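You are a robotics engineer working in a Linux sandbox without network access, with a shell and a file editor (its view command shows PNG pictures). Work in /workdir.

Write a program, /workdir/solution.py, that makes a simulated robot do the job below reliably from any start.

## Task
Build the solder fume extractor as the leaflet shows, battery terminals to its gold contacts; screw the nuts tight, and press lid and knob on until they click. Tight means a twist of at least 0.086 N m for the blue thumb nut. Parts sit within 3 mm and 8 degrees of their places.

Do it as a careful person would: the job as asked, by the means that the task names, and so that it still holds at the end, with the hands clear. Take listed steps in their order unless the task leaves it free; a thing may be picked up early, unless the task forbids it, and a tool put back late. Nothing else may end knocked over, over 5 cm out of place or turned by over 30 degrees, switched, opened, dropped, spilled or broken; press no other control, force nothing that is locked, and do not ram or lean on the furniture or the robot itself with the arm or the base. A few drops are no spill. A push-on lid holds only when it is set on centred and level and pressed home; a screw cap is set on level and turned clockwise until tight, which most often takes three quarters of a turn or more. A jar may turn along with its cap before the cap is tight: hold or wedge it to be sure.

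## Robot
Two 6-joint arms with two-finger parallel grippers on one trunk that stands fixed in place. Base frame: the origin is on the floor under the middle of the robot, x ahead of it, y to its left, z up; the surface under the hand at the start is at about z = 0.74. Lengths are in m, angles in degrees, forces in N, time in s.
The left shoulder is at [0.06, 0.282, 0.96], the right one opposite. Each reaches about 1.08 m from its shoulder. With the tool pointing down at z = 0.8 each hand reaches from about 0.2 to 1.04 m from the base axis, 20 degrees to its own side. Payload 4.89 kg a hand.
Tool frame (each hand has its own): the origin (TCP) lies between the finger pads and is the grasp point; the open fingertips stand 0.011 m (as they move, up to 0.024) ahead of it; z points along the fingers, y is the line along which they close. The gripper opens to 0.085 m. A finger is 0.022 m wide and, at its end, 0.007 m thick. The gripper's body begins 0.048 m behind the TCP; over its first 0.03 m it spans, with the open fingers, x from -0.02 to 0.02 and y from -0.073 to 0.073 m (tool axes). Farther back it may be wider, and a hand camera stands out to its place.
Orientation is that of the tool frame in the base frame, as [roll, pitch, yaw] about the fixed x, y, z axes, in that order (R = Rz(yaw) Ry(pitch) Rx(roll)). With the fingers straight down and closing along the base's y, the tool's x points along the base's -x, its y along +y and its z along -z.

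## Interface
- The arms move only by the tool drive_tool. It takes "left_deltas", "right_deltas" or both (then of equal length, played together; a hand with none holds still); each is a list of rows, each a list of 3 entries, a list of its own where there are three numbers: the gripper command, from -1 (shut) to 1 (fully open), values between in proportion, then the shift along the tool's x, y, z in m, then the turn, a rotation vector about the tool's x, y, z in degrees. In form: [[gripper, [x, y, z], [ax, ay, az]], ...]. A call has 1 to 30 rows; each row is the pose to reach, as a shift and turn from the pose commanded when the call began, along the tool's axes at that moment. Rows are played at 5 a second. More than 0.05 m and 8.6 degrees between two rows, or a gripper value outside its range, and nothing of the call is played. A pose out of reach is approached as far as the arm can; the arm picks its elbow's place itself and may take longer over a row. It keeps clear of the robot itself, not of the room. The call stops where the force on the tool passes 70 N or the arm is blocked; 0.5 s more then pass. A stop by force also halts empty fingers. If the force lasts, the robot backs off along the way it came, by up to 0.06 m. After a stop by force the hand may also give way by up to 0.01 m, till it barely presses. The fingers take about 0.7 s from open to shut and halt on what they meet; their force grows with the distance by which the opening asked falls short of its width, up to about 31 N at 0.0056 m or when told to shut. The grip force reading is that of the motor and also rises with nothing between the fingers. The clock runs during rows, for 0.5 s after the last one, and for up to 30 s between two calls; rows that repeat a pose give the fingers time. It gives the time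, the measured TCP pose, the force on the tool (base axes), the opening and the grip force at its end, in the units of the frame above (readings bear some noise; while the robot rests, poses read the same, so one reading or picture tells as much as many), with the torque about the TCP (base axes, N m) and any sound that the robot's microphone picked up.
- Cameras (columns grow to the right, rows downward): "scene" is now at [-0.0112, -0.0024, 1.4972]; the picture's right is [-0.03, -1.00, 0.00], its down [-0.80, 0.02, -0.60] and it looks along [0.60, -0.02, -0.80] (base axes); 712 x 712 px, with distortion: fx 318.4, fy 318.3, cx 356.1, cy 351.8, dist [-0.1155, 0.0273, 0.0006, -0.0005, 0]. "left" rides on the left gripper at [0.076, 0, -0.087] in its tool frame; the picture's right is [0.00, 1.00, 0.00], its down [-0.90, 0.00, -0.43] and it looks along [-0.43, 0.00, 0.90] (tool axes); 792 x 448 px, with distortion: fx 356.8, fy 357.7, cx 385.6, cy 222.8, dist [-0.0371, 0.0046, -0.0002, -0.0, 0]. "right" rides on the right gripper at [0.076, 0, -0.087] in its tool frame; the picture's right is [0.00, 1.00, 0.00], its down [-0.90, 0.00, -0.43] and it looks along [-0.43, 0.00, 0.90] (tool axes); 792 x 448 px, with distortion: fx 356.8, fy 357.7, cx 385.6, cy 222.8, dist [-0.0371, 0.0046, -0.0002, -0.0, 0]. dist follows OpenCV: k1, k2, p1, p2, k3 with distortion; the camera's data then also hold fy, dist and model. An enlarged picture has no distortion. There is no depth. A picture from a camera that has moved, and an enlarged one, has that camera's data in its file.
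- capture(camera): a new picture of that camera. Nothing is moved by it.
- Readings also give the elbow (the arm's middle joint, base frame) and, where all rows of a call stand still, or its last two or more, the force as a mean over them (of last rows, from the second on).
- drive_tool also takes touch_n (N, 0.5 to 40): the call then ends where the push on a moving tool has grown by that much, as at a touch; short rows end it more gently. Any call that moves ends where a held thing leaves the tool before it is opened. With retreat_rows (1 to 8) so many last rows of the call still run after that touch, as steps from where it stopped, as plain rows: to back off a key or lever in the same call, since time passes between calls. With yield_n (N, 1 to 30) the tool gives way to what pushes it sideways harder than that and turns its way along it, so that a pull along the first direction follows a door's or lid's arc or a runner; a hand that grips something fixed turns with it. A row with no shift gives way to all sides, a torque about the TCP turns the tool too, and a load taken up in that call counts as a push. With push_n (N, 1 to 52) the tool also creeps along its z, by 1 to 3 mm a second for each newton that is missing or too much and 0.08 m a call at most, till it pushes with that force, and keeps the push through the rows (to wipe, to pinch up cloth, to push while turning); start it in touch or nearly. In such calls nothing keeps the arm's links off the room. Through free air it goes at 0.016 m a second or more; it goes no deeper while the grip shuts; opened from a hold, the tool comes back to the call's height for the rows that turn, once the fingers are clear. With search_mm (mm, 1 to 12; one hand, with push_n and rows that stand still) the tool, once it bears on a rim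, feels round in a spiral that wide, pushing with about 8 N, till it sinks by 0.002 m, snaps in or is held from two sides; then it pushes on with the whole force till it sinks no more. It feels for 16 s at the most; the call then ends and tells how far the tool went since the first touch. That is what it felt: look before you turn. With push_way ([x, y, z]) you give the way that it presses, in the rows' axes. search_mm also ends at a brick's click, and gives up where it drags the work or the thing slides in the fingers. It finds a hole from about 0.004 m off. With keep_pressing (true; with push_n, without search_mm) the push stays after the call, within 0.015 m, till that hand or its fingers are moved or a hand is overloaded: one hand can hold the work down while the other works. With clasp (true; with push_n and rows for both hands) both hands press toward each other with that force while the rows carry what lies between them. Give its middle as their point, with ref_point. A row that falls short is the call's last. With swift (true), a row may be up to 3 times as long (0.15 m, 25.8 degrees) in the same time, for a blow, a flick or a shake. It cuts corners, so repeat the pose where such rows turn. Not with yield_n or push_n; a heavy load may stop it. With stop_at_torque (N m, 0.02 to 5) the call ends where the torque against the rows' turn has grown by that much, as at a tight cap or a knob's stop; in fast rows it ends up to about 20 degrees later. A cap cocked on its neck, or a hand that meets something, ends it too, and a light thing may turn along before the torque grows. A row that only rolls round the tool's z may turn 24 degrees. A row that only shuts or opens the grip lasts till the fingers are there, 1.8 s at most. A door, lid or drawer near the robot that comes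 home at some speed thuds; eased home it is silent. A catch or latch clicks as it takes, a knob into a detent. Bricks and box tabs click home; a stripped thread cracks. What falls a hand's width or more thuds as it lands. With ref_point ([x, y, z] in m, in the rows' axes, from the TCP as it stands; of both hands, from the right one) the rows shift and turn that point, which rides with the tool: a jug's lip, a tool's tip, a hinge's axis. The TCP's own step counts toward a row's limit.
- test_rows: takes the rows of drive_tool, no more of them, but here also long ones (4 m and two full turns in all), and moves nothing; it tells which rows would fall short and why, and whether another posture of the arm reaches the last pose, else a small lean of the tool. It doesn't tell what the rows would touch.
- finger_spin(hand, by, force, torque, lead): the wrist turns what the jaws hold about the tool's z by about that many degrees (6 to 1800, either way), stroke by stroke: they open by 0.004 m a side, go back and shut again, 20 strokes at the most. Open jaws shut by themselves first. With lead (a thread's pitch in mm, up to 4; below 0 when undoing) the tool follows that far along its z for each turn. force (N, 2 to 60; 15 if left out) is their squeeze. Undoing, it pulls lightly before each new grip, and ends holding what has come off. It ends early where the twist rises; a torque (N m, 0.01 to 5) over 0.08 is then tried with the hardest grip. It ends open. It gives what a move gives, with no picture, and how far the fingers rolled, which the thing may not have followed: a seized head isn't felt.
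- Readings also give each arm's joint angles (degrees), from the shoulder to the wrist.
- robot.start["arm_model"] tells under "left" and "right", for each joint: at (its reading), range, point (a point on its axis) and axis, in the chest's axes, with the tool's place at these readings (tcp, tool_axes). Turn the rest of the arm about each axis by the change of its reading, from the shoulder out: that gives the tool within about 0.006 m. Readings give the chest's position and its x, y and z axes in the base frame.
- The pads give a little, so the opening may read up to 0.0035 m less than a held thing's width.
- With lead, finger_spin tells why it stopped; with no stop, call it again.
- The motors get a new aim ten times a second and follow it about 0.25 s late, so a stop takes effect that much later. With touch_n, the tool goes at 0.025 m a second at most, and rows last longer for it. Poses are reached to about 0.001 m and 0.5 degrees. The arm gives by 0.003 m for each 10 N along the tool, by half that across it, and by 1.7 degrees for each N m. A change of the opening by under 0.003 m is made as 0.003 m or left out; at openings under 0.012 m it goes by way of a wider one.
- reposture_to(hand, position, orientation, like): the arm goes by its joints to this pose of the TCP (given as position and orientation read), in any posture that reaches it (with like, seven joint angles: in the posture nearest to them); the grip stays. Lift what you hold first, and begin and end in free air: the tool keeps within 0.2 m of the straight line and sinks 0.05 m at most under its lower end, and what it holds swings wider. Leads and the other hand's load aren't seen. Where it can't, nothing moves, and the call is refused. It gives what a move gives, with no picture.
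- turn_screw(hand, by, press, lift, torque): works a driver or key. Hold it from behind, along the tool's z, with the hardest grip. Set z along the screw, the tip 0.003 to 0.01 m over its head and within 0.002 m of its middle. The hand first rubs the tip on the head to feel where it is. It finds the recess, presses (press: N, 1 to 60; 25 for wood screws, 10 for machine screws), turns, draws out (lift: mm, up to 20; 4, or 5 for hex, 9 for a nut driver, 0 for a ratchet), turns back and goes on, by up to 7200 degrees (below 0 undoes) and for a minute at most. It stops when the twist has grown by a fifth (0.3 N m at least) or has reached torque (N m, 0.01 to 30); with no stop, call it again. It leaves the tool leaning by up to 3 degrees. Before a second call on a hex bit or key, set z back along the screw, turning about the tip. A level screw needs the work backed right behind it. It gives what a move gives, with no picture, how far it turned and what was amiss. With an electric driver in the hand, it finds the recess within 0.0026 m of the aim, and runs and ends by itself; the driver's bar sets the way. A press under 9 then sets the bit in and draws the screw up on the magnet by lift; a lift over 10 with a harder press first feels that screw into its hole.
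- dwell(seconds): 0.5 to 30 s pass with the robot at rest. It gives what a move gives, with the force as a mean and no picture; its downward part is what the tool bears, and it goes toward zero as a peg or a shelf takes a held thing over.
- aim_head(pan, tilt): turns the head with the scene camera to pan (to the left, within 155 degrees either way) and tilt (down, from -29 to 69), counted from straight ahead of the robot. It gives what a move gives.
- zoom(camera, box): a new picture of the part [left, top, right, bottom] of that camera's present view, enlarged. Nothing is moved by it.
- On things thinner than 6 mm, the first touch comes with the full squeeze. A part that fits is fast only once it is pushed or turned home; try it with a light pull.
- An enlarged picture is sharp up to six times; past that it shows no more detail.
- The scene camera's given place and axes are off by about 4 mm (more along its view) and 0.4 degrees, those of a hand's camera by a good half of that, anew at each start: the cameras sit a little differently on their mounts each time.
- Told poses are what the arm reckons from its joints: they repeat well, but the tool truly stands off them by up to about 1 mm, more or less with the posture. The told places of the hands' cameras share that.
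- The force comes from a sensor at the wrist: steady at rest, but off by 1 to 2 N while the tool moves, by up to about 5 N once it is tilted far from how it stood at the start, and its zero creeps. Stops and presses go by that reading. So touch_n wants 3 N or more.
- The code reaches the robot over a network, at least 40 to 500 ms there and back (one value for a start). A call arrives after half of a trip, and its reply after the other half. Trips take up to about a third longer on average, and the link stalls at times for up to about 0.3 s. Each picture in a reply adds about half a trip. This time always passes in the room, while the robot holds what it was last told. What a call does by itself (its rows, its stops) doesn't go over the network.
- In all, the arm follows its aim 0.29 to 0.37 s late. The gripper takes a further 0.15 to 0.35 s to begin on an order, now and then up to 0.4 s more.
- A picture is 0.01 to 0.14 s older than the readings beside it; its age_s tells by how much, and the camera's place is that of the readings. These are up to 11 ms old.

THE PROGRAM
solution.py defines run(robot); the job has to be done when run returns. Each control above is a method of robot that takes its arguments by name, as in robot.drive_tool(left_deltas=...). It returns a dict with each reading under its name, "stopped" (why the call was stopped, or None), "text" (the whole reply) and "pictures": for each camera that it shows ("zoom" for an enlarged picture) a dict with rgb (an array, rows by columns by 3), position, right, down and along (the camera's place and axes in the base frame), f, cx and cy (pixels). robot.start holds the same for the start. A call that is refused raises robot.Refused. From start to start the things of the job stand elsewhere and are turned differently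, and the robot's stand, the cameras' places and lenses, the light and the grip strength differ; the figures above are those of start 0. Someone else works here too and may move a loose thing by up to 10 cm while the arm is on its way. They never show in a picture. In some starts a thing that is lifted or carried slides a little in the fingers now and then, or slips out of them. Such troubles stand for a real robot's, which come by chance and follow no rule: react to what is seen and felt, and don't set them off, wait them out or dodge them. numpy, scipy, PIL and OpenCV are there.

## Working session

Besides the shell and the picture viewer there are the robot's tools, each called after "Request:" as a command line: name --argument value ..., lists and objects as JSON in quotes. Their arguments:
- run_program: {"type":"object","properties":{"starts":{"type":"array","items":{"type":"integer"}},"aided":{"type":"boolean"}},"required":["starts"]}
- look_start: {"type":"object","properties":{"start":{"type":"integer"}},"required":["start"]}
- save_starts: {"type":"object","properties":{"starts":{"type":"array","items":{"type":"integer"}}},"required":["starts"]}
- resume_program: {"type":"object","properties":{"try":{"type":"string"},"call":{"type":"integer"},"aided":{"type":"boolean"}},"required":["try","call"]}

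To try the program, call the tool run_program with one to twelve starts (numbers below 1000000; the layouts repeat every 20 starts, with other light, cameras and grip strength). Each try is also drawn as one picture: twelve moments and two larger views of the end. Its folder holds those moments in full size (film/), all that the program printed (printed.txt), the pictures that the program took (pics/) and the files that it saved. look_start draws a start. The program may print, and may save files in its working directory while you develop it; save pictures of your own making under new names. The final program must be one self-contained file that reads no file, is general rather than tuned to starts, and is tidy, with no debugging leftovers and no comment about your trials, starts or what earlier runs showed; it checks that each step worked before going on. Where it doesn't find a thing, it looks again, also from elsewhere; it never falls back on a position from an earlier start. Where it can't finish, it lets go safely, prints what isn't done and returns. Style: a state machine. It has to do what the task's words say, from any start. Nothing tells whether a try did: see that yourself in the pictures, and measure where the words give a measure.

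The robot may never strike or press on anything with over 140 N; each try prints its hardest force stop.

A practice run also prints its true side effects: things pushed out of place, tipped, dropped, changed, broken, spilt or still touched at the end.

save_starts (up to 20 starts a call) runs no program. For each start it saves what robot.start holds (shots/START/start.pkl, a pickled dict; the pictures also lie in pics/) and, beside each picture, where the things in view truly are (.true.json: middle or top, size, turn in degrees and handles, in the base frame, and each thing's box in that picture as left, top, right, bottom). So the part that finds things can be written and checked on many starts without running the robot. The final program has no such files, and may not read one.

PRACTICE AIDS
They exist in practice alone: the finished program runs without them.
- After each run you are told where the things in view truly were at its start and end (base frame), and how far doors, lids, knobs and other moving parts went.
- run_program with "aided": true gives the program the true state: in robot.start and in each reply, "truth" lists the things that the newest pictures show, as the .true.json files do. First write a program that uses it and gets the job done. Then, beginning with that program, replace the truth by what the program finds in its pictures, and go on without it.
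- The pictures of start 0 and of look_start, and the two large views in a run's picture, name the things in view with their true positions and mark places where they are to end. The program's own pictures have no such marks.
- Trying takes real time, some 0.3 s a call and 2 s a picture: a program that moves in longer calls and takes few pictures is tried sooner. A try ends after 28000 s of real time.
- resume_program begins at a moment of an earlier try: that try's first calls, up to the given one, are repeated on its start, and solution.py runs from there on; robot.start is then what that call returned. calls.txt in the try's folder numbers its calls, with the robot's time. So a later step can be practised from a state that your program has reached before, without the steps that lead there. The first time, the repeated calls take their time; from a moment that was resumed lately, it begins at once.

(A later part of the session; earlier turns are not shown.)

```bash
cd /workdir; sed -n 257,330p runs/010_start33/log.txt | cut -c1-230; echo ......; sed -n 1,170p runs/010_start33/log.txt | cut -c1-200
```

```text
     # 279 738.0 left {'touch_n': 4} [0.5857, -0.1621, 0.8648] [-179.9, 0.7, -170.4] F [-3.4, 5.1, 23.3] 0.0172 z 100.7 []
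     # 280 739.8 left {'touch_n': 4} [0.5858, -0.162, 0.8645] [179.9, 0.6, -170.4] F [0.0, 1.5, 1.4] 0.0172 z 88.2 ['stopped in row 4 (left hand): the force on the tool changed by as much as was asked; the commanded pose now li']
     # 281 741.6 left {'push_n': 8} [0.5857, -0.162, 0.8645] [180.0, 0.6, -170.4] F [-1.8, 2.8, 7.9] 0.0172 z 87.9 []
     # 282 758.8 left {'push_n': 8, 'search_mm': 3} [0.5843, -0.162, 0.8644] [179.6, 0.9, -170.9] F [3.8, 5.4, 7.4] 0.0172 z 87.9 ['the left tool went since the first touch: [-0.0015, -0.0001, 0.0]']
  !! Trouble("it doesn't go on")
RECOVER thumb nut call 283 t 761 real 853
CARRY thumb nut call 284 t 762 real 854
    locate 286 see_base [ 643.6 -125.4  740.6] [ 0.   0.  11.1] 0.73 off [-2.1  1.8  0.6]
ALIGN thumb nut call 286 t 764 real 857
     # 288 768.6 left {'touch_n': 4} [0.582, -0.1613, 0.8794] [179.7, 0.6, -168.5] F [0.2, 1.1, -0.3] 0.0172 z 134.3 []
    locate 289 see_held [ 579.4 -163.3  843.5] [ 0.3 -0.2 11.8] 0.90 off [-2.6 -1.1  0.6]
    locate 290 see_base [ 643.6 -125.2  740. ] [ 0.   0.  11.5] 0.80 off [ 0.   0.1 -0.6]
    held [ 2.51 -0.65 23.42] tilt 0.8
INSERT thumb nut call 290 t 769 real 864
     # 296 779.9 left {'touch_n': 4} [0.5851, -0.1618, 0.8633] [-179.9, 0.5, -168.4] F [-3.6, 2.8, 2.1] 0.0172 z 100.3 ['stopped in row 4 (left hand): the force on the tool changed by as much as was asked; the commanded pose now l
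     # 297 781.7 left {'push_n': 8} [0.5851, -0.1615, 0.8634] [-179.3, 0.7, -168.4] F [-4.3, 2.9, 8.0] 0.0172 z 99.9 []
   TRUTH 298 extractor base [0.641, -0.13, 0.787] 7.0 tilt 0
   TRUTH 298 carbon filter [0.599, -0.136, 0.77] -83.0 tilt 0
   TRUTH 298 dust filter [0.599, -0.136, 0.782] -83.0 tilt 0
   TRUTH 298 fan duct [0.599, -0.135, 0.778] -83.0 tilt 0
     # 298 788.4 left {'push_n': 8, 'search_mm': 3} [0.5798, -0.1626, 0.8636] [-178.8, 1.3, -169.1] F [-6.3, 1.2, 1.9] 0.0172 z 100.0 ['the left tool went since the first touch: [-0.0054, -0.0011, 0.0001]', 'stopped in row 3 (left
  !! Trouble("it doesn't go on")
RECOVER thumb nut call 299 t 790 real 903
CARRY thumb nut call 300 t 792 real 906
    locate 302 see_base [ 641.4 -131.   740.3] [0.  0.  7.3] 0.84 off [-2.3 -5.8  0.3]
ALIGN thumb nut call 302 t 794 real 909
     # 304 798.2 left {'touch_n': 4} [0.5802, -0.1636, 0.8659] [-179.8, 0.8, -172.7] F [-0.1, 1.1, -0.6] 0.0172 z 135.1 []
    locate 305 see_held [ 577.8 -164.6  843.1] [0.2 0.1 7.6] 1.00 off [-0.4 -0.1  1.3]
    locate 306 see_base [ 641.2 -131.1  740.1] [0.  0.  7.2] 0.81 off [-0.1 -0.1 -0.2]
    held [ 2.92 -0.65 22.13] tilt 0.9
INSERT thumb nut call 306 t 798 real 915
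     # 308 803.3 left {'touch_n': 4} [0.5808, -0.1631, 0.8636] [-179.9, 0.7, -172.7] F [-3.3, 2.2, 0.0] 0.0172 z 101.7 ['stopped in row 4 (left hand): the force on the tool changed by as much as was asked; the commanded pose now l
     # 309 805.1 left {'push_n': 8} [0.5809, -0.1631, 0.8636] [-179.9, 0.7, -172.7] F [-4.9, 3.7, 7.8] 0.0172 z 101.4 []
   TRUTH 310 extractor base [0.632, -0.13, 0.789] 6.0 tilt 2
   TRUTH 310 carbon filter [0.591, -0.134, 0.772] -84.0 tilt 2
   TRUTH 310 dust filter [0.591, -0.134, 0.784] -86.0 tilt 2
   TRUTH 310 fan duct [0.59, -0.134, 0.78] -84.0 tilt 2
     # 310 822.5 left {'push_n': 8, 'search_mm': 3} [0.5773, -0.1635, 0.8643] [-179.7, 1.0, -174.3] F [-2.9, 6.3, 8.4] 0.0172 z 101.4 ['the left tool went since the first touch: [-0.0035, -0.0006, 0.0006]']
  !! Trouble("it doesn't go on")
RECOVER thumb nut call 311 t 824 real 966
CARRY thumb nut call 312 t 826 real 970
    locate 314 see_base [ 631.2 -133.2  740.5] [0.  0.  8.1] 0.77 off [-10.1  -2.2   0.4]
ALIGN thumb nut call 314 t 828 real 973
     # 316 832.5 left {'touch_n': 4} [0.5708, -0.1664, 0.8649] [-179.6, 0.9, -171.6] F [-0.5, 1.7, 0.0] 0.0172 z 134.6 []
    locate 317 see_held [ 568.5 -167.9  842.8] [-0.   0.1  8.6] 1.00 off [-0. -0. -0.]
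    locate 318 see_base [ 631.5 -133.   740.2] [0.  0.  8.4] 0.82 off [ 0.2  0.1 -0.3]
    held [ 2.92 -0.67 22.17] tilt 1.0
INSERT thumb nut call 318 t 832 real 980
     # 320 837.7 left {'touch_n': 4} [0.5712, -0.1659, 0.8635] [-179.6, 0.9, -171.6] F [-0.5, 1.3, 0.4] 0.0172 z 101.5 ['stopped in row 4 (left hand): the force on the tool changed by as much as was asked; the commanded pose now l
     # 321 839.5 left {'push_n': 8} [0.5713, -0.166, 0.8635] [-179.6, 0.7, -171.6] F [-3.9, 3.4, 7.8] 0.0172 z 101.1 []
   TRUTH 322 extractor base [0.625, -0.141, 0.787] 1.0 tilt 0
   TRUTH 322 carbon filter [0.583, -0.142, 0.77] -89.0 tilt 0
   TRUTH 322 dust filter [0.583, -0.142, 0.783] -91.0 tilt 0
   TRUTH 322 fan duct [0.583, -0.142, 0.778] -89.0 tilt 0
     # 322 851.7 left {'push_n': 8, 'search_mm': 3} [0.5611, -0.1666, 0.8638] [-179.0, 0.6, -172.2] F [0.6, -8.3, 7.5] 0.0172 z 101.1 ['the left tool went since the first touch: [-0.0101, -0.0007, 0.0004]']
  !! Trouble("it doesn't go on")
RECOVER thumb nut call 323 t 853 real 1019
CARRY thumb nut call 324 t 855 real 1021
    locate 326 see_base [ 624.8 -130.4  740.2] [0.  0.  9.1] 0.52 off [-6.7  2.5  0. ]
  !! Trouble("the base isn't where it was")
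RECOVER thumb nut call 326 t 857 real 1024
SURVEY thumb nut call 327 t 859 real 1025
   base None []
SCOUT thumb nut call 334 t 866 real 1043
  !! Trouble("the base isn't in sight")
RECOVER thumb nut call 348 t 918 real 1092
SURVEY thumb nut call 349 t 921 real 1094
   base [ 613.2 -152.9  740.1] [  -0.    -0.  -179.8] [('battery lid', array([ 598., -305.]), -90), ('battery', array([ 602., -232.]), -143), ('speed knob', array([ 592., -363.]), 0), ('thumb nut', array([725., 125.]), 0), ('thumb
CARRY thumb nut call 356 t 924 real 1116
    locate 358 see_base [ 622.8 -141.9  739.1] [  -0.   -0. -180.] 0.56 off [ 9.6 11.1 -1. ]
  !! Trouble("the base isn't where it was")
RECOVER thumb nut call 358 t 947 real 1128
SURVEY thumb nut call 359 t 949 real 1130
   base None []
......
SURVEY carbon filter call 4 t 3 real 3
   TRUTH 5 yellow plug [0.477, 0.585, 0.746] -90.0 tilt 90
   base [ 637.8 -125.2  735.1] [-0.   0.   9.2] [('battery lid', array([ 598., -305.]), -90), ('dust filter', array([ 706., -334.]), 0), ('fan duct', array([607., 195.]), -2), ('finger guard', array([
APPROACH carbon filter call 12 t 11 real 50
CALIBRATE carbon filter call 12 t 11 real 51
    locate 14 calibrate [ 645.7 -127.4  740.5] [-0.2 -0.   8.8] 0.91 off [ 7.9 -2.2  5.4]
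    locate 16 calibrate [ 648.2 -122.4  740.4] [ 0.1 -0.3  8.8] 0.91 off [2.5 5.  0.4]
    locate 18 calibrate [ 640.9 -126.4  740.1] [-0.   0.2  8.7] 0.91 off [-7.3 -4.1  0.1]
    locate 20 calibrate [ 646.1 -127.3  740.4] [-0.1  0.   8.8] 0.93 off [ 5.2 -0.9  0.4]
    locate 22 calibrate [ 646.3 -127.5  740.2] [-0.2 -0.   8.7] 0.93 off [ 0.2 -0.2  0.2]
    mount [ 3.19 -2.21 -0.48] [-0.055  0.113 -0.122] miss 0.38
APPROACH carbon filter call 22 t 66 real 84
    search 24 carbon filter [('0.73', '[ 708.2 -248.9  741.3] [-0. -0. -0.]'), ('0.42', '[ 720.1 -230.7  740.4] [0. 0. 0.]')]
MEASURE carbon filter call 24 t 70 real 88
    locate 26 measure [ 707.  -248.6  743.1] [-0. -0. -0.] 0.98 off [-1.2  0.3  1.8]
    locate 26 measure [ 708.9 -248.8  737.8] [-0. -0. -0.] 0.79 off [-1.3  0.2  0.6]
GRASP carbon filter call 26 t 75 real 92
     # 28 79.8 right {'touch_n': 4} [0.707, -0.2487, 0.7707] [179.6, 0.0, 179.6] F [0.3, -0.1, -0.1] 0.0601  []
   TRUTH 30 carbon filter [0.707, -0.248, 0.781] -90.0 tilt 0
CARRY carbon filter call 30 t 84 real 98
    locate 32 see_base [ 643.7 -123.9  740.2] [-0.  -0.   8.7] 0.97 off [-2.6  3.6  0.2]
ALIGN carbon filter call 32 t 88 real 103
   TRUTH 34 carbon filter [0.602, -0.13, 0.783] -81.0 tilt 0
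     # 34 95.3 right {'touch_n': 4} [0.6023, -0.1304, 0.8018] [179.9, 0.2, -171.2] F [0.2, -0.4, -0.2] 0.046 z 134.7 []
    locate 35 see_held [ 602.3 -128.7  774.2] [-0.3 -0.3  9.2] 0.97 off [-0.3  1.8  0.3]
    locate 36 see_base [ 644.  -123.   739.9] [-0.  -0.   8.9] 0.85 off [ 0.3  0.8 -0.4]
    held [-0.04  1.7  27.49] tilt 0.4
INSERT carbon filter call 36 t 95 real 112
   TRUTH 37 carbon filter [0.602, -0.131, 0.776] -81.0 tilt 0
   TRUTH 39 carbon filter [0.603, -0.131, 0.77] -81.0 tilt 0
     # 39 102.5 right {'touch_n': 4} [0.6032, -0.1315, 0.7888] [179.4, -0.2, -171.2] F [-0.2, -0.5, 1.7] 0.046 z 28.3 []
     # 40 104.2 right {'touch_n': 4} [0.603, -0.1315, 0.7888] [179.4, -0.1, -171.2] F [-1.0, 0.0, 0.2] 0.046 z 21.4 ['stopped in row 4 (right hand): the force on the tool changed by as much as was ask
RELEASE carbon filter call 40 t 104 real 117
VERIFY carbon filter call 41 t 106 real 119
    locate 43 see_base [ 643.7 -123.2  740.1] [-0. -0.  9.] 0.74 off [-0.2 -0.2  0.2]
    locate 44 verify [ 603.  -129.6  761.3] [0.1 0.1 9. ] 0.94 off [ 0.7  0.2 -0.8]
    locate 44 verify [ 600.9 -129.1  767. ] [1.1 0.8 9. ] 0.76 off [-1.4  0.7  0.9]
    locate 44 verify [ 600.9 -130.5  768.1] [-0.8  0.5  9. ] 0.78 off [-1.4 -0.7 -3. ]
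APPROACH dust filter call 44 t 109 real 123
    search 46 dust filter [('0.99', '[ 707.8 -330.8  742.1] [-0. -0. -0.]'), ('0.28', '[ 700.1 -334.   734. ] [-0.  0. -0.]')]
MEASURE dust filter call 46 t 115 real 128
    locate 48 measure [ 707.  -330.5  743.5] [-0. -0. -0.] 1.00 off [-0.9  0.2  1.4]
    locate 48 measure [ 707.  -330.6  743.4] [-0. -0. -0.] 1.00 off [-2.8  0.3  5.3]
GRASP dust filter call 48 t 119 real 131
     # 50 123.9 right {'touch_n': 4} [0.7069, -0.3301, 0.7706] [-179.9, 0.0, 180.0] F [-0.5, -0.2, 0.2] 0.0601  []
   TRUTH 52 dust filter [0.707, -0.33, 0.781] -90.0 tilt 0
CARRY dust filter call 52 t 128 real 137
    locate 54 see_base [ 643.8 -123.8  740.6] [-0.  -0.   8.6] 0.92 off [ 0.1 -0.6  0.5]
ALIGN dust filter call 54 t 132 real 141
     # 56 138.8 right {'touch_n': 4} [0.6024, -0.1298, 0.8141] [-179.7, 0.0, -171.0] F [-0.2, -0.1, 0.4] 0.046 z 133.8 []
    locate 57 see_held [ 601.9 -128.4  787.2] [-0.3 -0.1  9. ] 0.93 off [-0.8  2.1  0.7]
    locate 58 see_base [ 643.5 -123.1  739.8] [-0.  -0.   8.9] 0.80 off [-0.3  0.8 -0.9]
    held [ 0.29  1.82 26.43] tilt 0.1
INSERT dust filter call 58 t 139 real 148
   TRUTH 59 dust filter [0.603, -0.132, 0.787] -81.0 tilt 0
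     # 62 147.2 right {'touch_n': 4} [0.6028, -0.1311, 0.8018] [179.8, 0.1, -171.1] F [-0.1, -0.4, 0.2] 0.046 z 39.9 ['stopped in row 7 (right hand): the force on the tool changed by as much as was as
RELEASE dust filter call 62 t 147 real 153
VERIFY dust filter call 63 t 149 real 155
    locate 65 see_base [ 644.1 -123.4  739.9] [-0.  -0.   8.9] 0.85 off [ 0.5 -0.4  0.2]
    locate 66 verify [ 602.9 -129.7  774.9] [ 0.1 -0.   8.9] 1.00 off [ 0.2  0.2 -0. ]
    locate 66 verify [ 602.8 -129.7  774.9] [0.1 0.  8.9] 1.00 off [ 0.2  0.2 -4. ]
    locate 66 verify [ 603.2 -129.6  784.8] [-0.1  0.5  8.9] 0.66 off [0.5 0.3 0.9]
APPROACH fan duct call 66 t 151 real 159
CALIBRATE fan duct call 67 t 158 real 161
    locate 69 calibrate [ 642.1 -125.3  739.4] [-0.2 -0.   8.9] 0.92 off [-2.  -1.9 -0.5]
    locate 71 calibrate [ 643.8 -128.7  739.6] [-0.1 -0.1  8.9] 0.90 off [ 1.7 -3.4 -0.4]
    locate 73 calibrate [ 645.5 -122.4  739.4] [0.  0.  8.9] 0.89 off [ 1.7  6.3 -0.6]
    locate 75 calibrate [ 641.9 -125.5  740.2] [-0.2  0.1  8.9] 0.91 off [-3.6 -3.   0.2]
    locate 77 calibrate [ 642.2 -124.7  739.1] [-0.1 -0.1  8.8] 0.91 off [ 0.4  0.8 -0.9]
    mount [-2.28  3.16  0.98] [ 0.001  0.29  -0.067] miss 0.32
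APPROACH fan duct call 77 t 179 real 176
    search 79 fan duct [('1.00', '[613.3 195.3 743.6] [-0.   0.  -1.5]'), ('0.41', '[615.8 194.8 739.3] [  0.   -0.  -28.4]')]
MEASURE fan duct call 79 t 184 real 180
    locate 81 measure [613.3 195.3 744. ] [-0.   0.  -1.6] 1.00 off [ 0.  -0.   0.4]
    locate 81 measure [613.4 195.4 743.8] [ 0.   0.  -1.6] 0.99 off [-1.6  0.   4.2]
GRASP fan duct call 81 t 188 real 183
     # 83 193.5 left {'touch_n': 4} [0.6132, 0.1951, 0.776] [-179.7, -0.1, 178.7] F [-0.6, 0.1, 0.2] 0.0744  []
CARRY fan duct call 85 t 198 real 190
    locate 87 see_base [ 645.6 -126.2  740.3] [0.  0.  8.6] 0.95 off [ 3.3 -1.6  0.3]
ALIGN fan duct call 87 t 202 real 194
     # 89 206.6 left {'touch_n': 4} [0.604, -0.1326, 0.8752] [-179.8, -0.2, -171.2] F [0.1, 0.3, 0.3] 0.0601 z 133.5 []
    locate 90 see_held [ 604.2 -133.7  842.7] [0.2 0.1 8.7] 1.00 off [ 0.2 -1.2 -0.5]
    locate 91 see_base [ 645.6 -125.8  739.7] [0.  0.  8.9] 0.94 off [ 0.1  0.4 -0.6]
    held [-0.22 -0.71 32.83] tilt 0.3
INSERT fan duct call 91 t 207 real 200
     # 93 212.1 left {'touch_n': 4} [0.6038, -0.1315, 0.8617] [-179.8, -0.2, -171.2] F [0.0, 0.2, 0.0] 0.0601 z 94.8 []
   TRUTH 94 fan duct [0.603, -0.131, 0.782] -81.0 tilt 0
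     # 94 217.5 left {'touch_n': 4} [0.6041, -0.1317, 0.7983] [-179.8, -0.2, -171.2] F [-0.1, 0.6, -0.2] 0.0601 z 89.2 []
     # 95 219.8 left {'touch_n': 4} [0.6045, -0.1319, 0.7947] [-179.8, -0.2, -171.2] F [-0.2, 0.1, 0.7] 0.0601 z 25.8 ['stopped in row 7 (left hand): the force on the tool changed by as much as was as
RELEASE fan duct call 95 t 220 real 208
VERIFY fan duct call 96 t 222 real 210
    locate 98 see_base [ 645.5 -125.8  739.9] [0.  0.  9.1] 0.93 off [-0.3 -0.   0.2]
    locate 99 verify [ 603.6 -132.4  762.4] [0.1 0.1 8.7] 1.00 off [-0.5  0.1  0.5]
    locate 99 verify [ 603.5 -132.4  762.5] [0.1 0.2 8.7] 1.00 off [-0.5  0.1 -3.4]
    locate 99 verify [ 603.1 -132.   770.8] [-0.3  0.6 12.1] 0.67 off [-0.9  0.4 -0.1]
APPROACH fan call 99 t 224 real 213
    search 101 fan [('0.96', '[610.9 101.4 743.7] [ 0.  -0.  -1.7]'), ('0.62', '[611.6 101.4 742.2] [-0.  -0.  28.3]')]
MEASURE fan call 101 t 230 real 217
    locate 103 measure [610.6 101.1 744.1] [ 0.  -0.  -1.6] 0.99 off [-0.4 -0.3  0.4]
    locate 103 measure [610.6 101.1 744.1] [ 0.  -0.  -1.6] 0.99 off [-2.1 -0.3  4.4]
GRASP fan call 103 t 234 real 220
     # 105 239.4 left {'touch_n': 4} [0.6103, 0.1011, 0.7725] [179.6, 0.0, 178.7] F [-0.1, 0.0, 0.0] 0.0739  []
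   TRUTH 107 extractor fan [0.609, 0.102, 0.786] -91.0 tilt 0
CARRY fan call 107 t 243 real 225
    locate 109 see_base [ 645.4 -126.1  740. ] [0. 0. 9.] 0.96 off [-0.1 -0.2  0.1]
ALIGN fan call 109 t 247 real 229
     # 111 251.9 left {'touch_n': 4} [0.6033, -0.1321, 0.8709] [179.7, -0.1, -170.8] F [-0.3, 0.1, -0.3] 0.0601 z 135.0 []
    locate 112 see_held [ 603.6 -132.8  842.2] [-0.1  0.1  9.3] 0.95 off [ 0.1 -0.7 -0.1]
    locate 113 see_base [ 645.5 -125.6  739.6] [0.  0.  9.1] 0.94 off [ 0.1  0.5 -0.4]
    held [-0.29 -0.86 28.78] tilt 0.4
INSERT fan call 113 t 252 real 234
     # 117 260.2 left {'touch_n': 4} [0.6045, -0.1319, 0.857] [179.3, -0.1, -171.3] F [-0.5, 0.2, -0.3] 0.0601 z 96.8 []
     # 118 263.4 left {'touch_n': 4} [0.6046, -0.1317, 0.8252] [179.3, 0.0, -171.3] F [-0.6, -0.5, -0.2] 0.0601 z 88.6 []
     # 119 265.6 left {'touch_n': 4} [0.6043, -0.1318, 0.8228] [179.3, 0.0, -171.3] F [-0.7, 0.6, 0.4] 0.0601 z 56.8 ['stopped in row 6 (left hand): the force on the tool changed by as much as was ask
RELEASE fan call 119 t 266 real 244
VERIFY fan call 120 t 268 real 245
    locate 122 see_base [ 645.6 -126.1  739.8] [0.  0.  9.1] 0.87 off [ 0.2 -0.5  0.2]
    locate 123 verify [ 605.1 -132.6  793.5] [ 0.2 -0.6  8.8] 0.97 off [ 0.9  0.1 -0.3]
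    locate 123 verify [ 604.6 -132.8  794.1] [ 0.2 -0.   9.1] 0.96 off [ 0.5 -0.  -3.7]
    locate 123 verify [ 602.3 -133.3  803.8] [0.2 0.1 9. ] 0.74 off [-1.8 -0.5  1. ]
APPROACH finger guard call 123 t 270 real 249
    search 125 finger guard [('0.98', '[717.7 192.7 743.3] [ 0.  -0.  -1.6]'), ('0.76', '[718.  192.7 742.7] [  0.   -0.  -22.1]')]
MEASURE finger guard call 125 t 276 real 253
    locate 127 measure [717.3 192.4 744. ] [ 0.  -0.  -1.6] 0.97 off [-0.4 -0.3  0.7]
    locate 127 measure [717.3 192.4 744. ] [ 0.  -0.  -1.6] 0.97 off [-2.2 -0.4  4.7]
GRASP finger guard call 127 t 280 real 256
     # 129 285.2 left {'touch_n': 4} [0.7177, 0.1927, 0.771] [-179.8, 0.0, 178.6] F [-0.3, 0.3, 0.1] 0.0581  []
   TRUTH 131 finger guard [0.715, 0.193, 0.78] -92.0 tilt 0
CARRY finger guard call 131 t 289 real 261
    locate 133 see_base [ 645.7 -125.8  739.8] [0. 0. 9.] 0.96 off [0.  0.3 0.1]
ALIGN finger guard call 133 t 294 real 265
     # 135 298.6 left {'touch_n': 4} [0.6046, -0.1317, 0.8688] [-180.0, 0.0, -170.8] F [-0.5, 0.7, -0.8] 0.044 z 135.0 []
    locate 136 see_held [ 604.2 -132.8  841.9] [0.2 0.1 9. ] 0.99 off [ 0.1 -0.5  0.1]
    locate 137 see_base [ 645.7 -125.9  739.7] [0. 0. 9.] 0.91 off [ 0.  -0.1 -0.1]
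    held [ 0.5  -0.74 27.33] tilt 0.2
INSERT finger guard call 137 t 299 real 270
     # 141 306.7 left {'touch_n': 4} [0.6049, -0.1321, 0.8565] [179.8, -0.1, -170.8] F [-0.2, 0.5, -0.1] 0.044 z 95.9 []
     # 142 308.3 left {'touch_n': 4} [0.6052, -0.1318, 0.849] [179.8, -0.1, -170.8] F [-0.3, 0.4, -0.3] 0.044 z 89.4 []
     # 143 310.6 left {'touch_n': 4} [0.6049, -0.1321, 0.8462] [180.0, -0.1, -170.9] F [-0.4, 0.3, 0.1] 0.044 z 81.9 ['stopped in row 7 (left hand): the force on the tool changed by as much as was ask
RELEASE finger guard call 143 t 311 real 278
VERIFY finger guard call 144 t 313 real 280
    locate 146 see_base [ 645.5 -125.8  740.1] [0. 0. 9.] 0.90 off [-0.3  0.   0.3]
    locate 147 verify [ 604.5 -132.9  819.5] [0.1 0.  9. ] 0.98 off [ 0.6 -0.5  0.4]
    locate 147 verify [ 604.5 -132.9  819.4] [0.1 0.1 9. ] 0.98 off [ 0.6 -0.5 -3.6]
    locate 147 verify [ 602.7 -133.4  828.2] [0.1 0.2 9.1] 0.70 off [-1.2 -1.   0.1]
APPROACH thumb nut call 147 t 314 real 283
    search 149 thumb nut [('0.77', '[685.1  77.7 743.1] [ 0. -0.  0.]')]
MEASURE thumb nut call 149 t 321 real 287
    locate 151 measure [685.2  77.2 743.6] [ 0. -0.  0.] 0.94 off [ 0.1 -0.5  0.5]
    locate 151 measure [685.3  77.2 743.3] [ 0. -0.  0.] 0.95 off [-1.5 -0.6  4.3]
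GRASP thumb nut call 151 t 324 real 290
     # 153 328.7 left {'touch_n': 4} [0.6858, 0.0771, 0.7798] [-179.7, 0.1, -179.9] F [-0.2, 0.7, 0.1] 0.0317  []
   TRUTH 155 blue thumb nut [0.683, 0.078, 0.784] -92.0 tilt 2
CARRY thumb nut call 155 t 333 real 295
    locate 157 see_base [ 645.2 -125.9  740.5] [0. 0. 9.] 0.88 off [-0.2 -0.1  0.4]
ALIGN thumb nut call 157 t 337 real 298
     # 159 341.2 left {'touch_n': 4} [0.5837, -0.161, 0.8789] [-179.6, 0.2, -171.1] F [-0.1, 0.4, 0.3] 0.0176 z 134.5 []
    locate 160 see_held [ 583.5 -162.2  842.6] [-0.  -0.1  8.8] 1.00 off [ 0.2 -1.  -0.2]
    locate 161 see_base [ 645.4 -126.1  740. ] [0.  0.  9.1] 0.90 off [ 0.2 -0.2 -0.4]
    held [ 0.26 -0.79 36.55] tilt 0.4
INSERT thumb nut call 161 t 341 real 304
     # 168 353.1 left {'touch_n': 4} [0.5834, -0.16, 0.8658] [-179.6, 0.2, -170.5] F [-0.6, 0.8, 0.0] 0.0176 z 95.8 []
     # 169 354.3 left {'touch_n': 4} [0.5834, -0.1598, 0.8649] [-179.6, 0.2, -170.5] F [-0.4, 0.7, -0.3] 0.0176 z 89.4 []
     # 170 356.5 left {'touch_n': 4} [0.5834, -0.1602, 0.862] [-179.5, 0.2, -170.6] F [-0.7, 0.6, 0.1] 0.0176 z 88.5 ['stopped in row 7 (left hand): the force on the tool changed by as much as was ask
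RELEASE thumb nut call 170 t 356 real 316
VERIFY thumb nut call 171 t 358 real 318
    locate 173 see_base [ 645.1 -126.1  740.2] [0.  0.  9.1] 0.86 off [-0.5 -0.1  0.3]
    locate 174 verify [ 582.8 -161.2  826. ] [ 0.1 -0.   9.1] 0.98 off [-0.1  0.2  3.8]
    locate 174 verify [ 582.6 -161.2  826.4] [0.2 0.  9.1] 0.98 off [-0.3  0.1  0.2]
    locate 174 verify [ 582.  -161.3  827.7] [ 0.2 -0.1  9.1] 0.97 off [-0.8  0.1 -3.5]
```

```bash
cd /workdir; awk '/^APPROACH thumb nut/ && !s {s=1} s' runs/010_start32/log.txt | grep -v "TRUTH" | cut -c1-215 | awk '/^APPROACH battery/ {exit} {print}' | grep -E "SCREW|finger|'by'|verify|!!|INSERT" | cut -c1-250; echo; awk '/^APPROACH battery/ && !s {s=1} s' runs/010_start32/log.txt | cut -c1-190 | head -75
```

```text
INSERT thumb nut call 194 t 416 real 379
    locate 207 verify [666.7 -81.9 825.1] [ 0.1  0.1 89.2] 0.96 off [0.3 0.1 3.6]
    locate 207 verify [666.5 -82.  825.5] [ 0.1  0.2 89.2] 0.96 off [ 0.  0. -0.]
    locate 207 verify [665.9 -82.  826.8] [ 0.1  0.1 89.2] 0.95 off [-0.6  0.  -3.8]
SCREW thumb nut call 207 t 435 real 395
     # 213 513.6 left {'hand': 'left', 'by': 1440, 'force': 15, 'torque': 0.13, 'lead': 0.7} [0.6657, -0.0809, 0.86] [179.5, 0.2, 0.1] F [0.1, -0.7, 0.8] 0.0265  ['fingers rolled: 1170.0', 'strokes: 7']
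     # 214 576.9 left {'hand': 'left', 'by': 1080, 'force': 15, 'torque': 0.13, 'lead': 0.7} [0.6658, -0.0813, 0.8579] [-179.8, 0.2, 0.3] F [0.1, -1.2, 0.7] 0.0265  ['fingers rolled: 900.0', 'strokes: 6']
    locate 220 verify [666.6 -81.9 821.3] [ 0.1  0.3 89.2] 0.97 off [ 0.1  0.  -0.2]
    locate 220 verify [666.  -81.9 822.9] [ 0.   0.1 89.2] 0.97 off [-0.5  0.1 -2.6]
    locate 220 verify [664.2 -81.9 829.4] [ 0.3  0.4 89.2] 0.42 off [-2.2  0.1 -1.1]
SCREW thumb nut call 220 t 588 real 595
     # 224 614.0 left {'hand': 'left', 'by': 1440, 'force': 15, 'torque': 0.13, 'lead': 0.7} [0.6657, -0.0812, 0.8582] [-180.0, -0.1, -153.3] F [-0.8, -0.3, 0.5] 0.0265  ['fingers rolled: 101.0', 'strokes: 3', 'stop
    locate 230 verify [666.1 -81.7 822.3] [ 0.4 -0.1 89.2] 0.97 off [-0.3  0.2  0.7]
    locate 230 verify [666.1 -81.9 822.3] [ 0.2  0.3 89.2] 0.96 off [-0.4  0.1 -3.3]
    locate 230 verify [664.4 -81.8 829.6] [ 0.1  0.5 89.2] 0.43 off [-2.1  0.1 -1. ]
INSERT thumb nut call 244 t 647 real 656
    locate 253 verify [617.1 -31.2 825.7] [-0.2  0.2 89.4] 0.96 off [-0.   0.1  4.2]
    locate 253 verify [616.9 -31.2 826.3] [-0.1  0.1 89.4] 0.96 off [-0.3  0.1  0.7]
    locate 253 verify [616.4 -31.2 827.1] [-0.1  0.2 89.4] 0.96 off [-0.7  0.1 -3.5]
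SCREW thumb nut call 253 t 661 real 673
     # 256 735.9 left {'hand': 'left', 'by': 1440, 'force': 15, 'torque': 0.13, 'lead': 0.7} [0.6157, -0.0305, 0.8607] [-179.5, -0.9, 0.2] F [-0.6, -1.0, 0.4] 0.0265  ['fingers rolled: 1170.0', 'strokes: 7']
     # 257 800.2 left {'hand': 'left', 'by': 1080, 'force': 15, 'torque': 0.13, 'lead': 0.7} [0.6146, -0.0302, 0.8595] [-179.5, -1.0, 0.2] F [-0.9, -0.3, 1.1] 0.0265  ['fingers rolled: 900.0', 'strokes: 6']
    locate 263 verify [615.9 -30.9 822.3] [-0.2  0.5 89.2] 0.96 off [-0.5  0.   0.9]
    locate 263 verify [615.7 -30.9 822.6] [-0.1  0.5 89.2] 0.98 off [-0.6  0.1 -2.8]
    locate 263 verify [613.9 -30.7 830.6] [ 0.2  0.2 89.2] 0.50 off [-2.4  0.2  0.2]
SCREW thumb nut call 263 t 811 real 879
     # 268 838.6 left {'hand': 'left', 'by': 1440, 'force': 15, 'torque': 0.13, 'lead': 0.7} [0.615, -0.03, 0.8595] [179.5, 0.0, -152.5] F [-0.8, -0.5, 0.4] 0.0265  ['fingers rolled: 101.0', 'strokes: 3', 'stopped: 
    locate 274 verify [615.8 -30.7 822.4] [-0.1  0.4 89.1] 0.96 off [-0.5  0.1  0.6]
    locate 274 verify [615.5 -30.7 823. ] [-0.1  0.5 89.1] 0.98 off [-0.8  0.1 -2.7]
    locate 274 verify [613.9 -30.5 831. ] [ 0.1 -0.2 89.1] 0.45 off [-2.4  0.3  0.2]
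INSERT thumb nut call 288 t 872 real 937
    locate 301 verify [614.9 -80.6 825.5] [-0.   0.1 89. ] 0.94 off [-0.  -0.1  4.2]
    locate 301 verify [614.6 -80.5 826.1] [-0.   0.1 89. ] 0.93 off [-0.4 -0.   0.8]
    locate 301 verify [613.8 -80.5 828. ] [-0.5  0.2 89. ] 0.94 off [-1.2 -0.  -2.4]
SCREW thumb nut call 301 t 890 real 958
     # 308 971.4 left {'hand': 'left', 'by': 1440, 'force': 15, 'torque': 0.13, 'lead': 0.7} [0.6135, -0.0798, 0.863] [179.9, 0.7, 0.2] F [-0.7, -0.3, 1.3] 0.0265  ['fingers rolled: 1170.0', 'strokes: 7']
     # 309 1034.5 left {'hand': 'left', 'by': 1080, 'force': 15, 'torque': 0.13, 'lead': 0.7} [0.614, -0.0794, 0.8617] [-179.5, 0.3, 0.2] F [-1.1, -1.1, 0.3] 0.0265  ['fingers rolled: 900.0', 'strokes: 6']
    locate 315 verify [614.6 -80.5 822.2] [-0.1  0.2 88.9] 0.94 off [-0.2 -0.   0.6]
    locate 315 verify [614.  -80.4 823.2] [ 0.2  0.4 88.9] 0.97 off [-0.8  0.  -2.4]
    locate 315 verify [612.6 -80.4 830. ] [ 0.4  0.5 88.9] 0.51 off [-2.2  0.  -0.6]
SCREW thumb nut call 315 t 1046 real 1162
     # 322 1075.0 left {'hand': 'left', 'by': 1440, 'force': 15, 'torque': 0.13, 'lead': 0.7} [0.6129, -0.0798, 0.8605] [-179.8, -0.3, -153.8] F [-0.4, -0.5, 0.4] 0.0265  ['fingers rolled: 101.0', 'strokes: 3', 'sto
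    locate 328 verify [613.8 -80.4 823.2] [-0.   0.5 88.8] 0.95 off [-0.9 -0.1  1.6]
    locate 328 verify [613.7 -80.4 823.2] [ 0.2  0.6 88.8] 0.96 off [-1.  -0.1 -2.3]
    locate 328 verify [612.3 -80.3 830.5] [ 0.3  0.3 88.8] 0.48 off [-2.5  0.1 -0. ]
INSERT thumb nut call 342 t 1108 real 1219
    locate 350 verify [665.9 -31.9 824.8] [-0.1  0.3 88.7] 0.97 off [0.4 0.1 3.2]
    locate 350 verify [665.7 -31.8 825.1] [ 0.   0.4 88.7] 0.98 off [ 0.2  0.1 -0.5]
    locate 350 verify [664.9 -31.7 826.9] [-0.1  0.3 88.7] 0.96 off [-0.6  0.2 -3.7]
SCREW thumb nut call 350 t 1120 real 1234
     # 353 1196.5 left {'hand': 'left', 'by': 1440, 'force': 15, 'torque': 0.13, 'lead': 0.7} [0.6651, -0.0307, 0.8623] [180.0, 0.0, 0.5] F [-1.0, 0.5, 1.3] 0.0265  ['fingers rolled: 1170.0', 'strokes: 7']
     # 354 1259.2 left {'hand': 'left', 'by': 1080, 'force': 15, 'torque': 0.13, 'lead': 0.7} [0.6655, -0.0306, 0.8617] [-179.3, 0.3, 1.4] F [-1.1, -0.1, 0.5] 0.0265  ['fingers rolled: 900.0', 'strokes: 6']
    locate 360 verify [666.1 -31.2 821.6] [ 0.4  0.  88.9] 0.97 off [0.1 0.3 0. ]
    locate 360 verify [665.7 -31.4 822.6] [-0.1  0.5 88.9] 0.97 off [-0.3  0.  -3. ]
    locate 360 verify [664.2 -31.2 827.1] [ 0.1  0.  88.9] 0.62 off [-1.8  0.2 -3.5]
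SCREW thumb nut call 360 t 1270 real 1451
     # 368 1300.8 left {'hand': 'left', 'by': 1440, 'force': 15, 'torque': 0.13, 'lead': 0.7} [0.6656, -0.0306, 0.8599] [179.7, 0.0, -152.7] F [-1.2, -0.4, 1.3] 0.0265  ['fingers rolled: 101.0', 'strokes: 3', 'stopp
    locate 374 verify [666.3 -31.2 821.6] [ 0.1  0.2 88.9] 0.98 off [ 0.   0.2 -0.2]
    locate 374 verify [666.1 -31.4 822.1] [-0.1  0.6 88.9] 0.97 off [-0.2  0.  -3.7]
    locate 374 verify [664.3 -31.2 828.4] [ 0.2  0.1 88.9] 0.40 off [-2.   0.2 -2.4]

APPROACH battery call 374 t 1308 real 1492
    search 377 battery [('0.96', '[ 610.  -212.4  743.8] [  0.    0.  -90.9]'), ('0.60', '[ 606.9 -212.3  743.8] [-0.  -0.  89.2]')]
MEASURE battery call 377 t 1318 real 1498
    locate 379 measure [ 609.7 -213.   742.8] [ -0.   -0.  -91.1] 1.00 off [-0.3 -0.6 -1. ]
    locate 379 measure [ 609.7 -213.   742.8] [ -0.    0.  -91.1] 1.00 off [-0.2  1.3  3. ]
GRASP battery call 379 t 1324 real 1501
     # 381 1328.4 right {'touch_n': 4} [0.6095, -0.2132, 0.7738] [179.8, 0.1, 88.6] F [0.3, -0.2, 0.1] 0.0621  []
   TRUTH 383 nine volt battery [0.61, -0.212, 0.782] -91.0 tilt 0
CARRY battery call 383 t 1332 real 1506
    locate 385 see_base [642.6 -13.5 737.4] [-0.   0.  88.8] 0.80 off [ 0.9  0.4 -2.4]
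ALIGN battery call 385 t 1339 real 1512
   TRUTH 387 nine volt battery [0.643, 0.016, 0.785] 88.0 tilt 0
     # 387 1346.8 right {'touch_n': 4} [0.6432, 0.0168, 0.8067] [179.6, 0.2, -91.8] F [0.6, -0.5, -0.4] 0.0481 z 138.2 []
    locate 388 see_held [644.   16.7 775.5] [-0.   0.1 88.4] 1.00 off [0.2 0.8 0.3]
    locate 389 see_base [641.1 -10.2 737. ] [-0.   0.  88.3] 0.84 off [-1.5  3.3 -0.5]
    held [-0.59 -0.18 30.97] tilt 0.3
INSERT battery call 389 t 1347 real 1519
   TRUTH 390 nine volt battery [0.641, 0.018, 0.778] 88.0 tilt 0
     # 394 1355.5 right {'touch_n': 4} [0.6423, 0.0185, 0.7989] [179.6, 0.1, -92.3] F [0.3, -2.1, 0.0] 0.0481 z 32.8 ['stopped in row 5 (right hand): the force on the tool changed by as much
     # 395 1357.3 right {'push_n': 8} [0.6424, 0.0182, 0.7982] [179.6, 0.1, -92.2] F [0.3, -5.6, 7.9] 0.0481 z 30.9 []
ALIGN battery call 396 t 1359 real 1532
     # 398 1361.5 right {'touch_n': 4} [0.6416, 0.0182, 0.806] [-179.9, 0.2, -91.7] F [0.4, -0.4, -1.1] 0.0481 z 38.0 []
    locate 399 see_held [642.8  18.3 775.1] [-0.5 -0.4 88.7] 0.99 off [ 0.  -0.1  0.1]
    locate 400 see_base [641.4  -9.9 737. ] [-0.   0.  88.4] 0.88 off [ 0.5  0.4 -0. ]
    held [-0.54 -0.22 30.86] tilt 0.4
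INSERT battery call 400 t 1362 real 1536
     # 404 1368.7 right {'touch_n': 4} [0.6427, 0.0192, 0.7992] [179.6, 0.1, -91.6] F [0.7, -2.1, 0.0] 0.0481 z 32.2 ['stopped in row 4 (right hand): the force on the tool changed by as much
     # 405 1370.5 right {'push_n': 8} [0.6428, 0.0188, 0.7988] [179.6, 0.1, -91.5] F [-2.2, -5.4, 8.3] 0.0481 z 31.4 []
   TRUTH 406 nine volt battery [0.641, 0.017, 0.77] 88.0 tilt 0
     # 406 1374.1 right {'push_n': 8, 'search_mm': 3} [0.6408, 0.0177, 0.7924] [179.8, 0.0, -92.4] F [0.6, -1.0, 1.0] 0.0481 z 31.0 ['the right tool went since the first touch: [-0.0019, -0.
     # 407 1375.8 right {'touch_n': 4} [0.6409, 0.0177, 0.7924] [179.8, 0.1, -92.3] F [0.8, -0.7, 0.7] 0.0481 z 24.6 ['stopped in row 4 (right hand): the force on the tool changed by as much
     # 408 1377.6 right {'push_n': 8} [0.641, 0.0178, 0.7924] [179.8, 0.0, -92.3] F [-1.4, -1.8, 8.4] 0.0481 z 24.6 []
     # 409 1382.9 right {'push_n': 8, 'search_mm': 3} [0.6405, 0.0162, 0.7925] [-179.9, 0.4, -91.1] F [0.6, 0.2, 0.5] 0.0481 z 24.6 ['the right tool went since the first touch: [-0.0007, -0.
ALIGN battery call 410 t 1385 real 1575
     # 412 1387.4 right {'touch_n': 4} [0.6425, 0.0198, 0.8062] [179.7, 0.4, -91.6] F [0.8, -0.8, -0.6] 0.0481 z 37.7 []
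    locate 413 see_held [643.4  19.9 775.2] [ 0.1 -0.3 88.5] 0.99 off [-0.   0.1 -0. ]
    locate 414 see_base [641.2 -10.6 736.5] [-0.   0.  88.6] 0.85 off [-0.5 -0.9 -0.4]
    held [-0.64 -0.2  30.87] tilt 0.4
INSERT battery call 414 t 1387 real 1580
     # 417 1393.4 right {'touch_n': 4} [0.6415, 0.018, 0.7987] [179.6, 0.2, -91.3] F [0.8, -1.4, 0.3] 0.0481 z 31.9 ['stopped in row 4 (right hand): the force on the tool changed by as much 
     # 418 1395.2 right {'push_n': 8} [0.6418, 0.0176, 0.7981] [179.8, 0.2, -91.3] F [0.2, -5.3, 8.1] 0.0481 z 31.2 []
     # 419 1397.9 right {'push_n': 8, 'search_mm': 3} [0.641, 0.0172, 0.7922] [179.9, 0.1, -91.6] F [1.1, -1.0, 1.1] 0.0481 z 30.6 ['the right tool went since the first touch: [-0.001, -0.00
     # 420 1399.6 right {'touch_n': 4} [0.641, 0.0172, 0.7922] [179.9, 0.1, -91.5] F [0.8, -0.7, 0.8] 0.0481 z 24.7 ['stopped in row 4 (right hand): the force on the tool changed by as much 
     # 421 1401.5 right {'push_n': 8} [0.641, 0.0173, 0.7921] [179.9, 0.1, -91.5] F [-1.0, -1.6, 6.7] 0.0481 z 24.7 []
     # 422 1407.3 right {'push_n': 8, 'search_mm': 3} [0.6404, 0.0156, 0.7924] [-180.0, 0.6, -91.5] F [1.0, -1.1, 0.9] 0.0481 z 24.6 ['the right tool went since the first touch: [-0.0005, -0
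ALIGN battery call 423 t 1409 real 1619
     # 425 1411.8 right {'touch_n': 4} [0.6423, 0.0191, 0.8061] [179.5, 0.2, -91.5] F [0.8, -1.0, -1.0] 0.0481 z 37.7 []
    locate 426 see_held [643.2  19.2 774.9] [ 0.1 -0.  88.8] 1.00 off [ 0.  -0.1  0.1]
    locate 427 see_base [641.2 -11.2 736.6] [-0.   0.  88.2] 0.84 off [-0.  -0.5 -0. ]
    held [-0.55 -0.24 30.73] tilt 0.4
INSERT battery call 427 t 1412 real 1623
     # 432 1420.5 right {'touch_n': 4} [0.6418, 0.0175, 0.7988] [179.5, -0.3, -91.9] F [1.1, -1.1, 0.5] 0.0481 z 32.0 ['stopped in row 4 (right hand): the force on the tool changed by as muc
     # 433 1422.3 right {'push_n': 8} [0.642, 0.0174, 0.7986] [179.5, -0.4, -91.9] F [-1.3, -4.8, 7.0] 0.0481 z 31.4 []
     # 434 1425.3 right {'push_n': 8, 'search_mm': 3} [0.6406, 0.0167, 0.7922] [-179.8, 0.0, -91.8] F [1.3, -0.7, 1.1] 0.0481 z 31.2 ['the right tool went since the first touch: [-0.0016, -0
     # 435 1427.0 right {'touch_n': 4} [0.6407, 0.0167, 0.7922] [-179.8, 0.0, -91.9] F [1.0, -0.7, 1.1] 0.0481 z 24.8 ['stopped in row 4 (right hand): the force on the tool changed by as muc
     # 436 1428.8 right {'push_n': 8} [0.6408, 0.0168, 0.7921] [-179.9, 0.0, -91.8] F [-0.6, -1.7, 6.5] 0.0481 z 24.8 []
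     # 437 1434.2 right {'push_n': 8, 'search_mm': 3} [0.6399, 0.0146, 0.7924] [-179.8, 0.4, -91.4] F [0.6, -0.7, 0.9] 0.0481 z 24.7 ['the right tool went since the first touch: [-0.0008, -0
  !! Trouble("it doesn't go on")
RECOVER battery call 438 t 1436 real 1664
CARRY battery call 439 t 1439 real 1666
    locate 441 see_base [641.4 -16.1 737.8] [-0.   0.  88.3] 0.72 off [ 0.2 -4.9  1.2]
ALIGN battery call 441 t 1440 real 1668
     # 443 1447.5 right {'touch_n': 4} [0.6419, 0.0136, 0.8066] [179.8, 0.0, -91.9] F [0.9, -0.5, -0.3] 0.0481 z 134.2 []
    locate 444 see_held [643.1  13.3 775.6] [-0.2 -0.1 88.3] 1.00 off [-0.  0. -0.]
    locate 445 see_base [640.8 -12.  736.3] [-0.   0.  88.5] 0.92 off [-0.6  4.1 -1.5]
     # 446 1450.1 right {'touch_n': 4} [0.6412, 0.0182, 0.8055] [179.4, 0.4, -91.9] F [1.0, -1.3, -0.3] 0.0481 z 39.3 []
    locate 447 see_held [642.   17.8 774.5] [ 0.2 -0.1 88.4] 0.99 off [ 0.1 -0.1  0.1]
    locate 448 see_base [640.4 -12.7 736.7] [-0.   0.  88.2] 0.89 off [-0.5 -0.7  0.3]
    held [-0.51 -0.27 30.62] tilt 0.4
INSERT battery call 448 t 1450 real 1679
     # 452 1457.5 right {'touch_n': 4} [0.6412, 0.0161, 0.7984] [179.6, 0.1, -92.1] F [0.7, -1.6, 0.1] 0.0481 z 31.9 ['stopped in row 5 (right hand): the force on the tool changed by as much
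     # 453 1459.3 right {'push_n': 8} [0.6415, 0.0161, 0.7982] [179.4, 0.0, -92.0] F [-0.7, -4.9, 6.6] 0.0481 z 31.0 []
     # 454 1462.4 right {'push_n': 8, 'search_mm': 3} [0.64, 0.0152, 0.7923] [-179.7, 0.1, -92.5] F [1.4, -0.6, 0.7] 0.0481 z 30.8 ['the right tool went since the first touch: [-0.0016, -0.0
     # 455 1464.0 right {'touch_n': 4} [0.6401, 0.0151, 0.7923] [-179.8, 0.1, -92.6] F [1.2, -0.3, 0.4] 0.0481 z 24.9 ['stopped in row 4 (right hand): the force on the tool changed by as muc
     # 456 1465.9 right {'push_n': 8} [0.6402, 0.0152, 0.7922] [-179.9, 0.1, -92.5] F [-0.1, -1.6, 6.5] 0.0481 z 24.9 []
```

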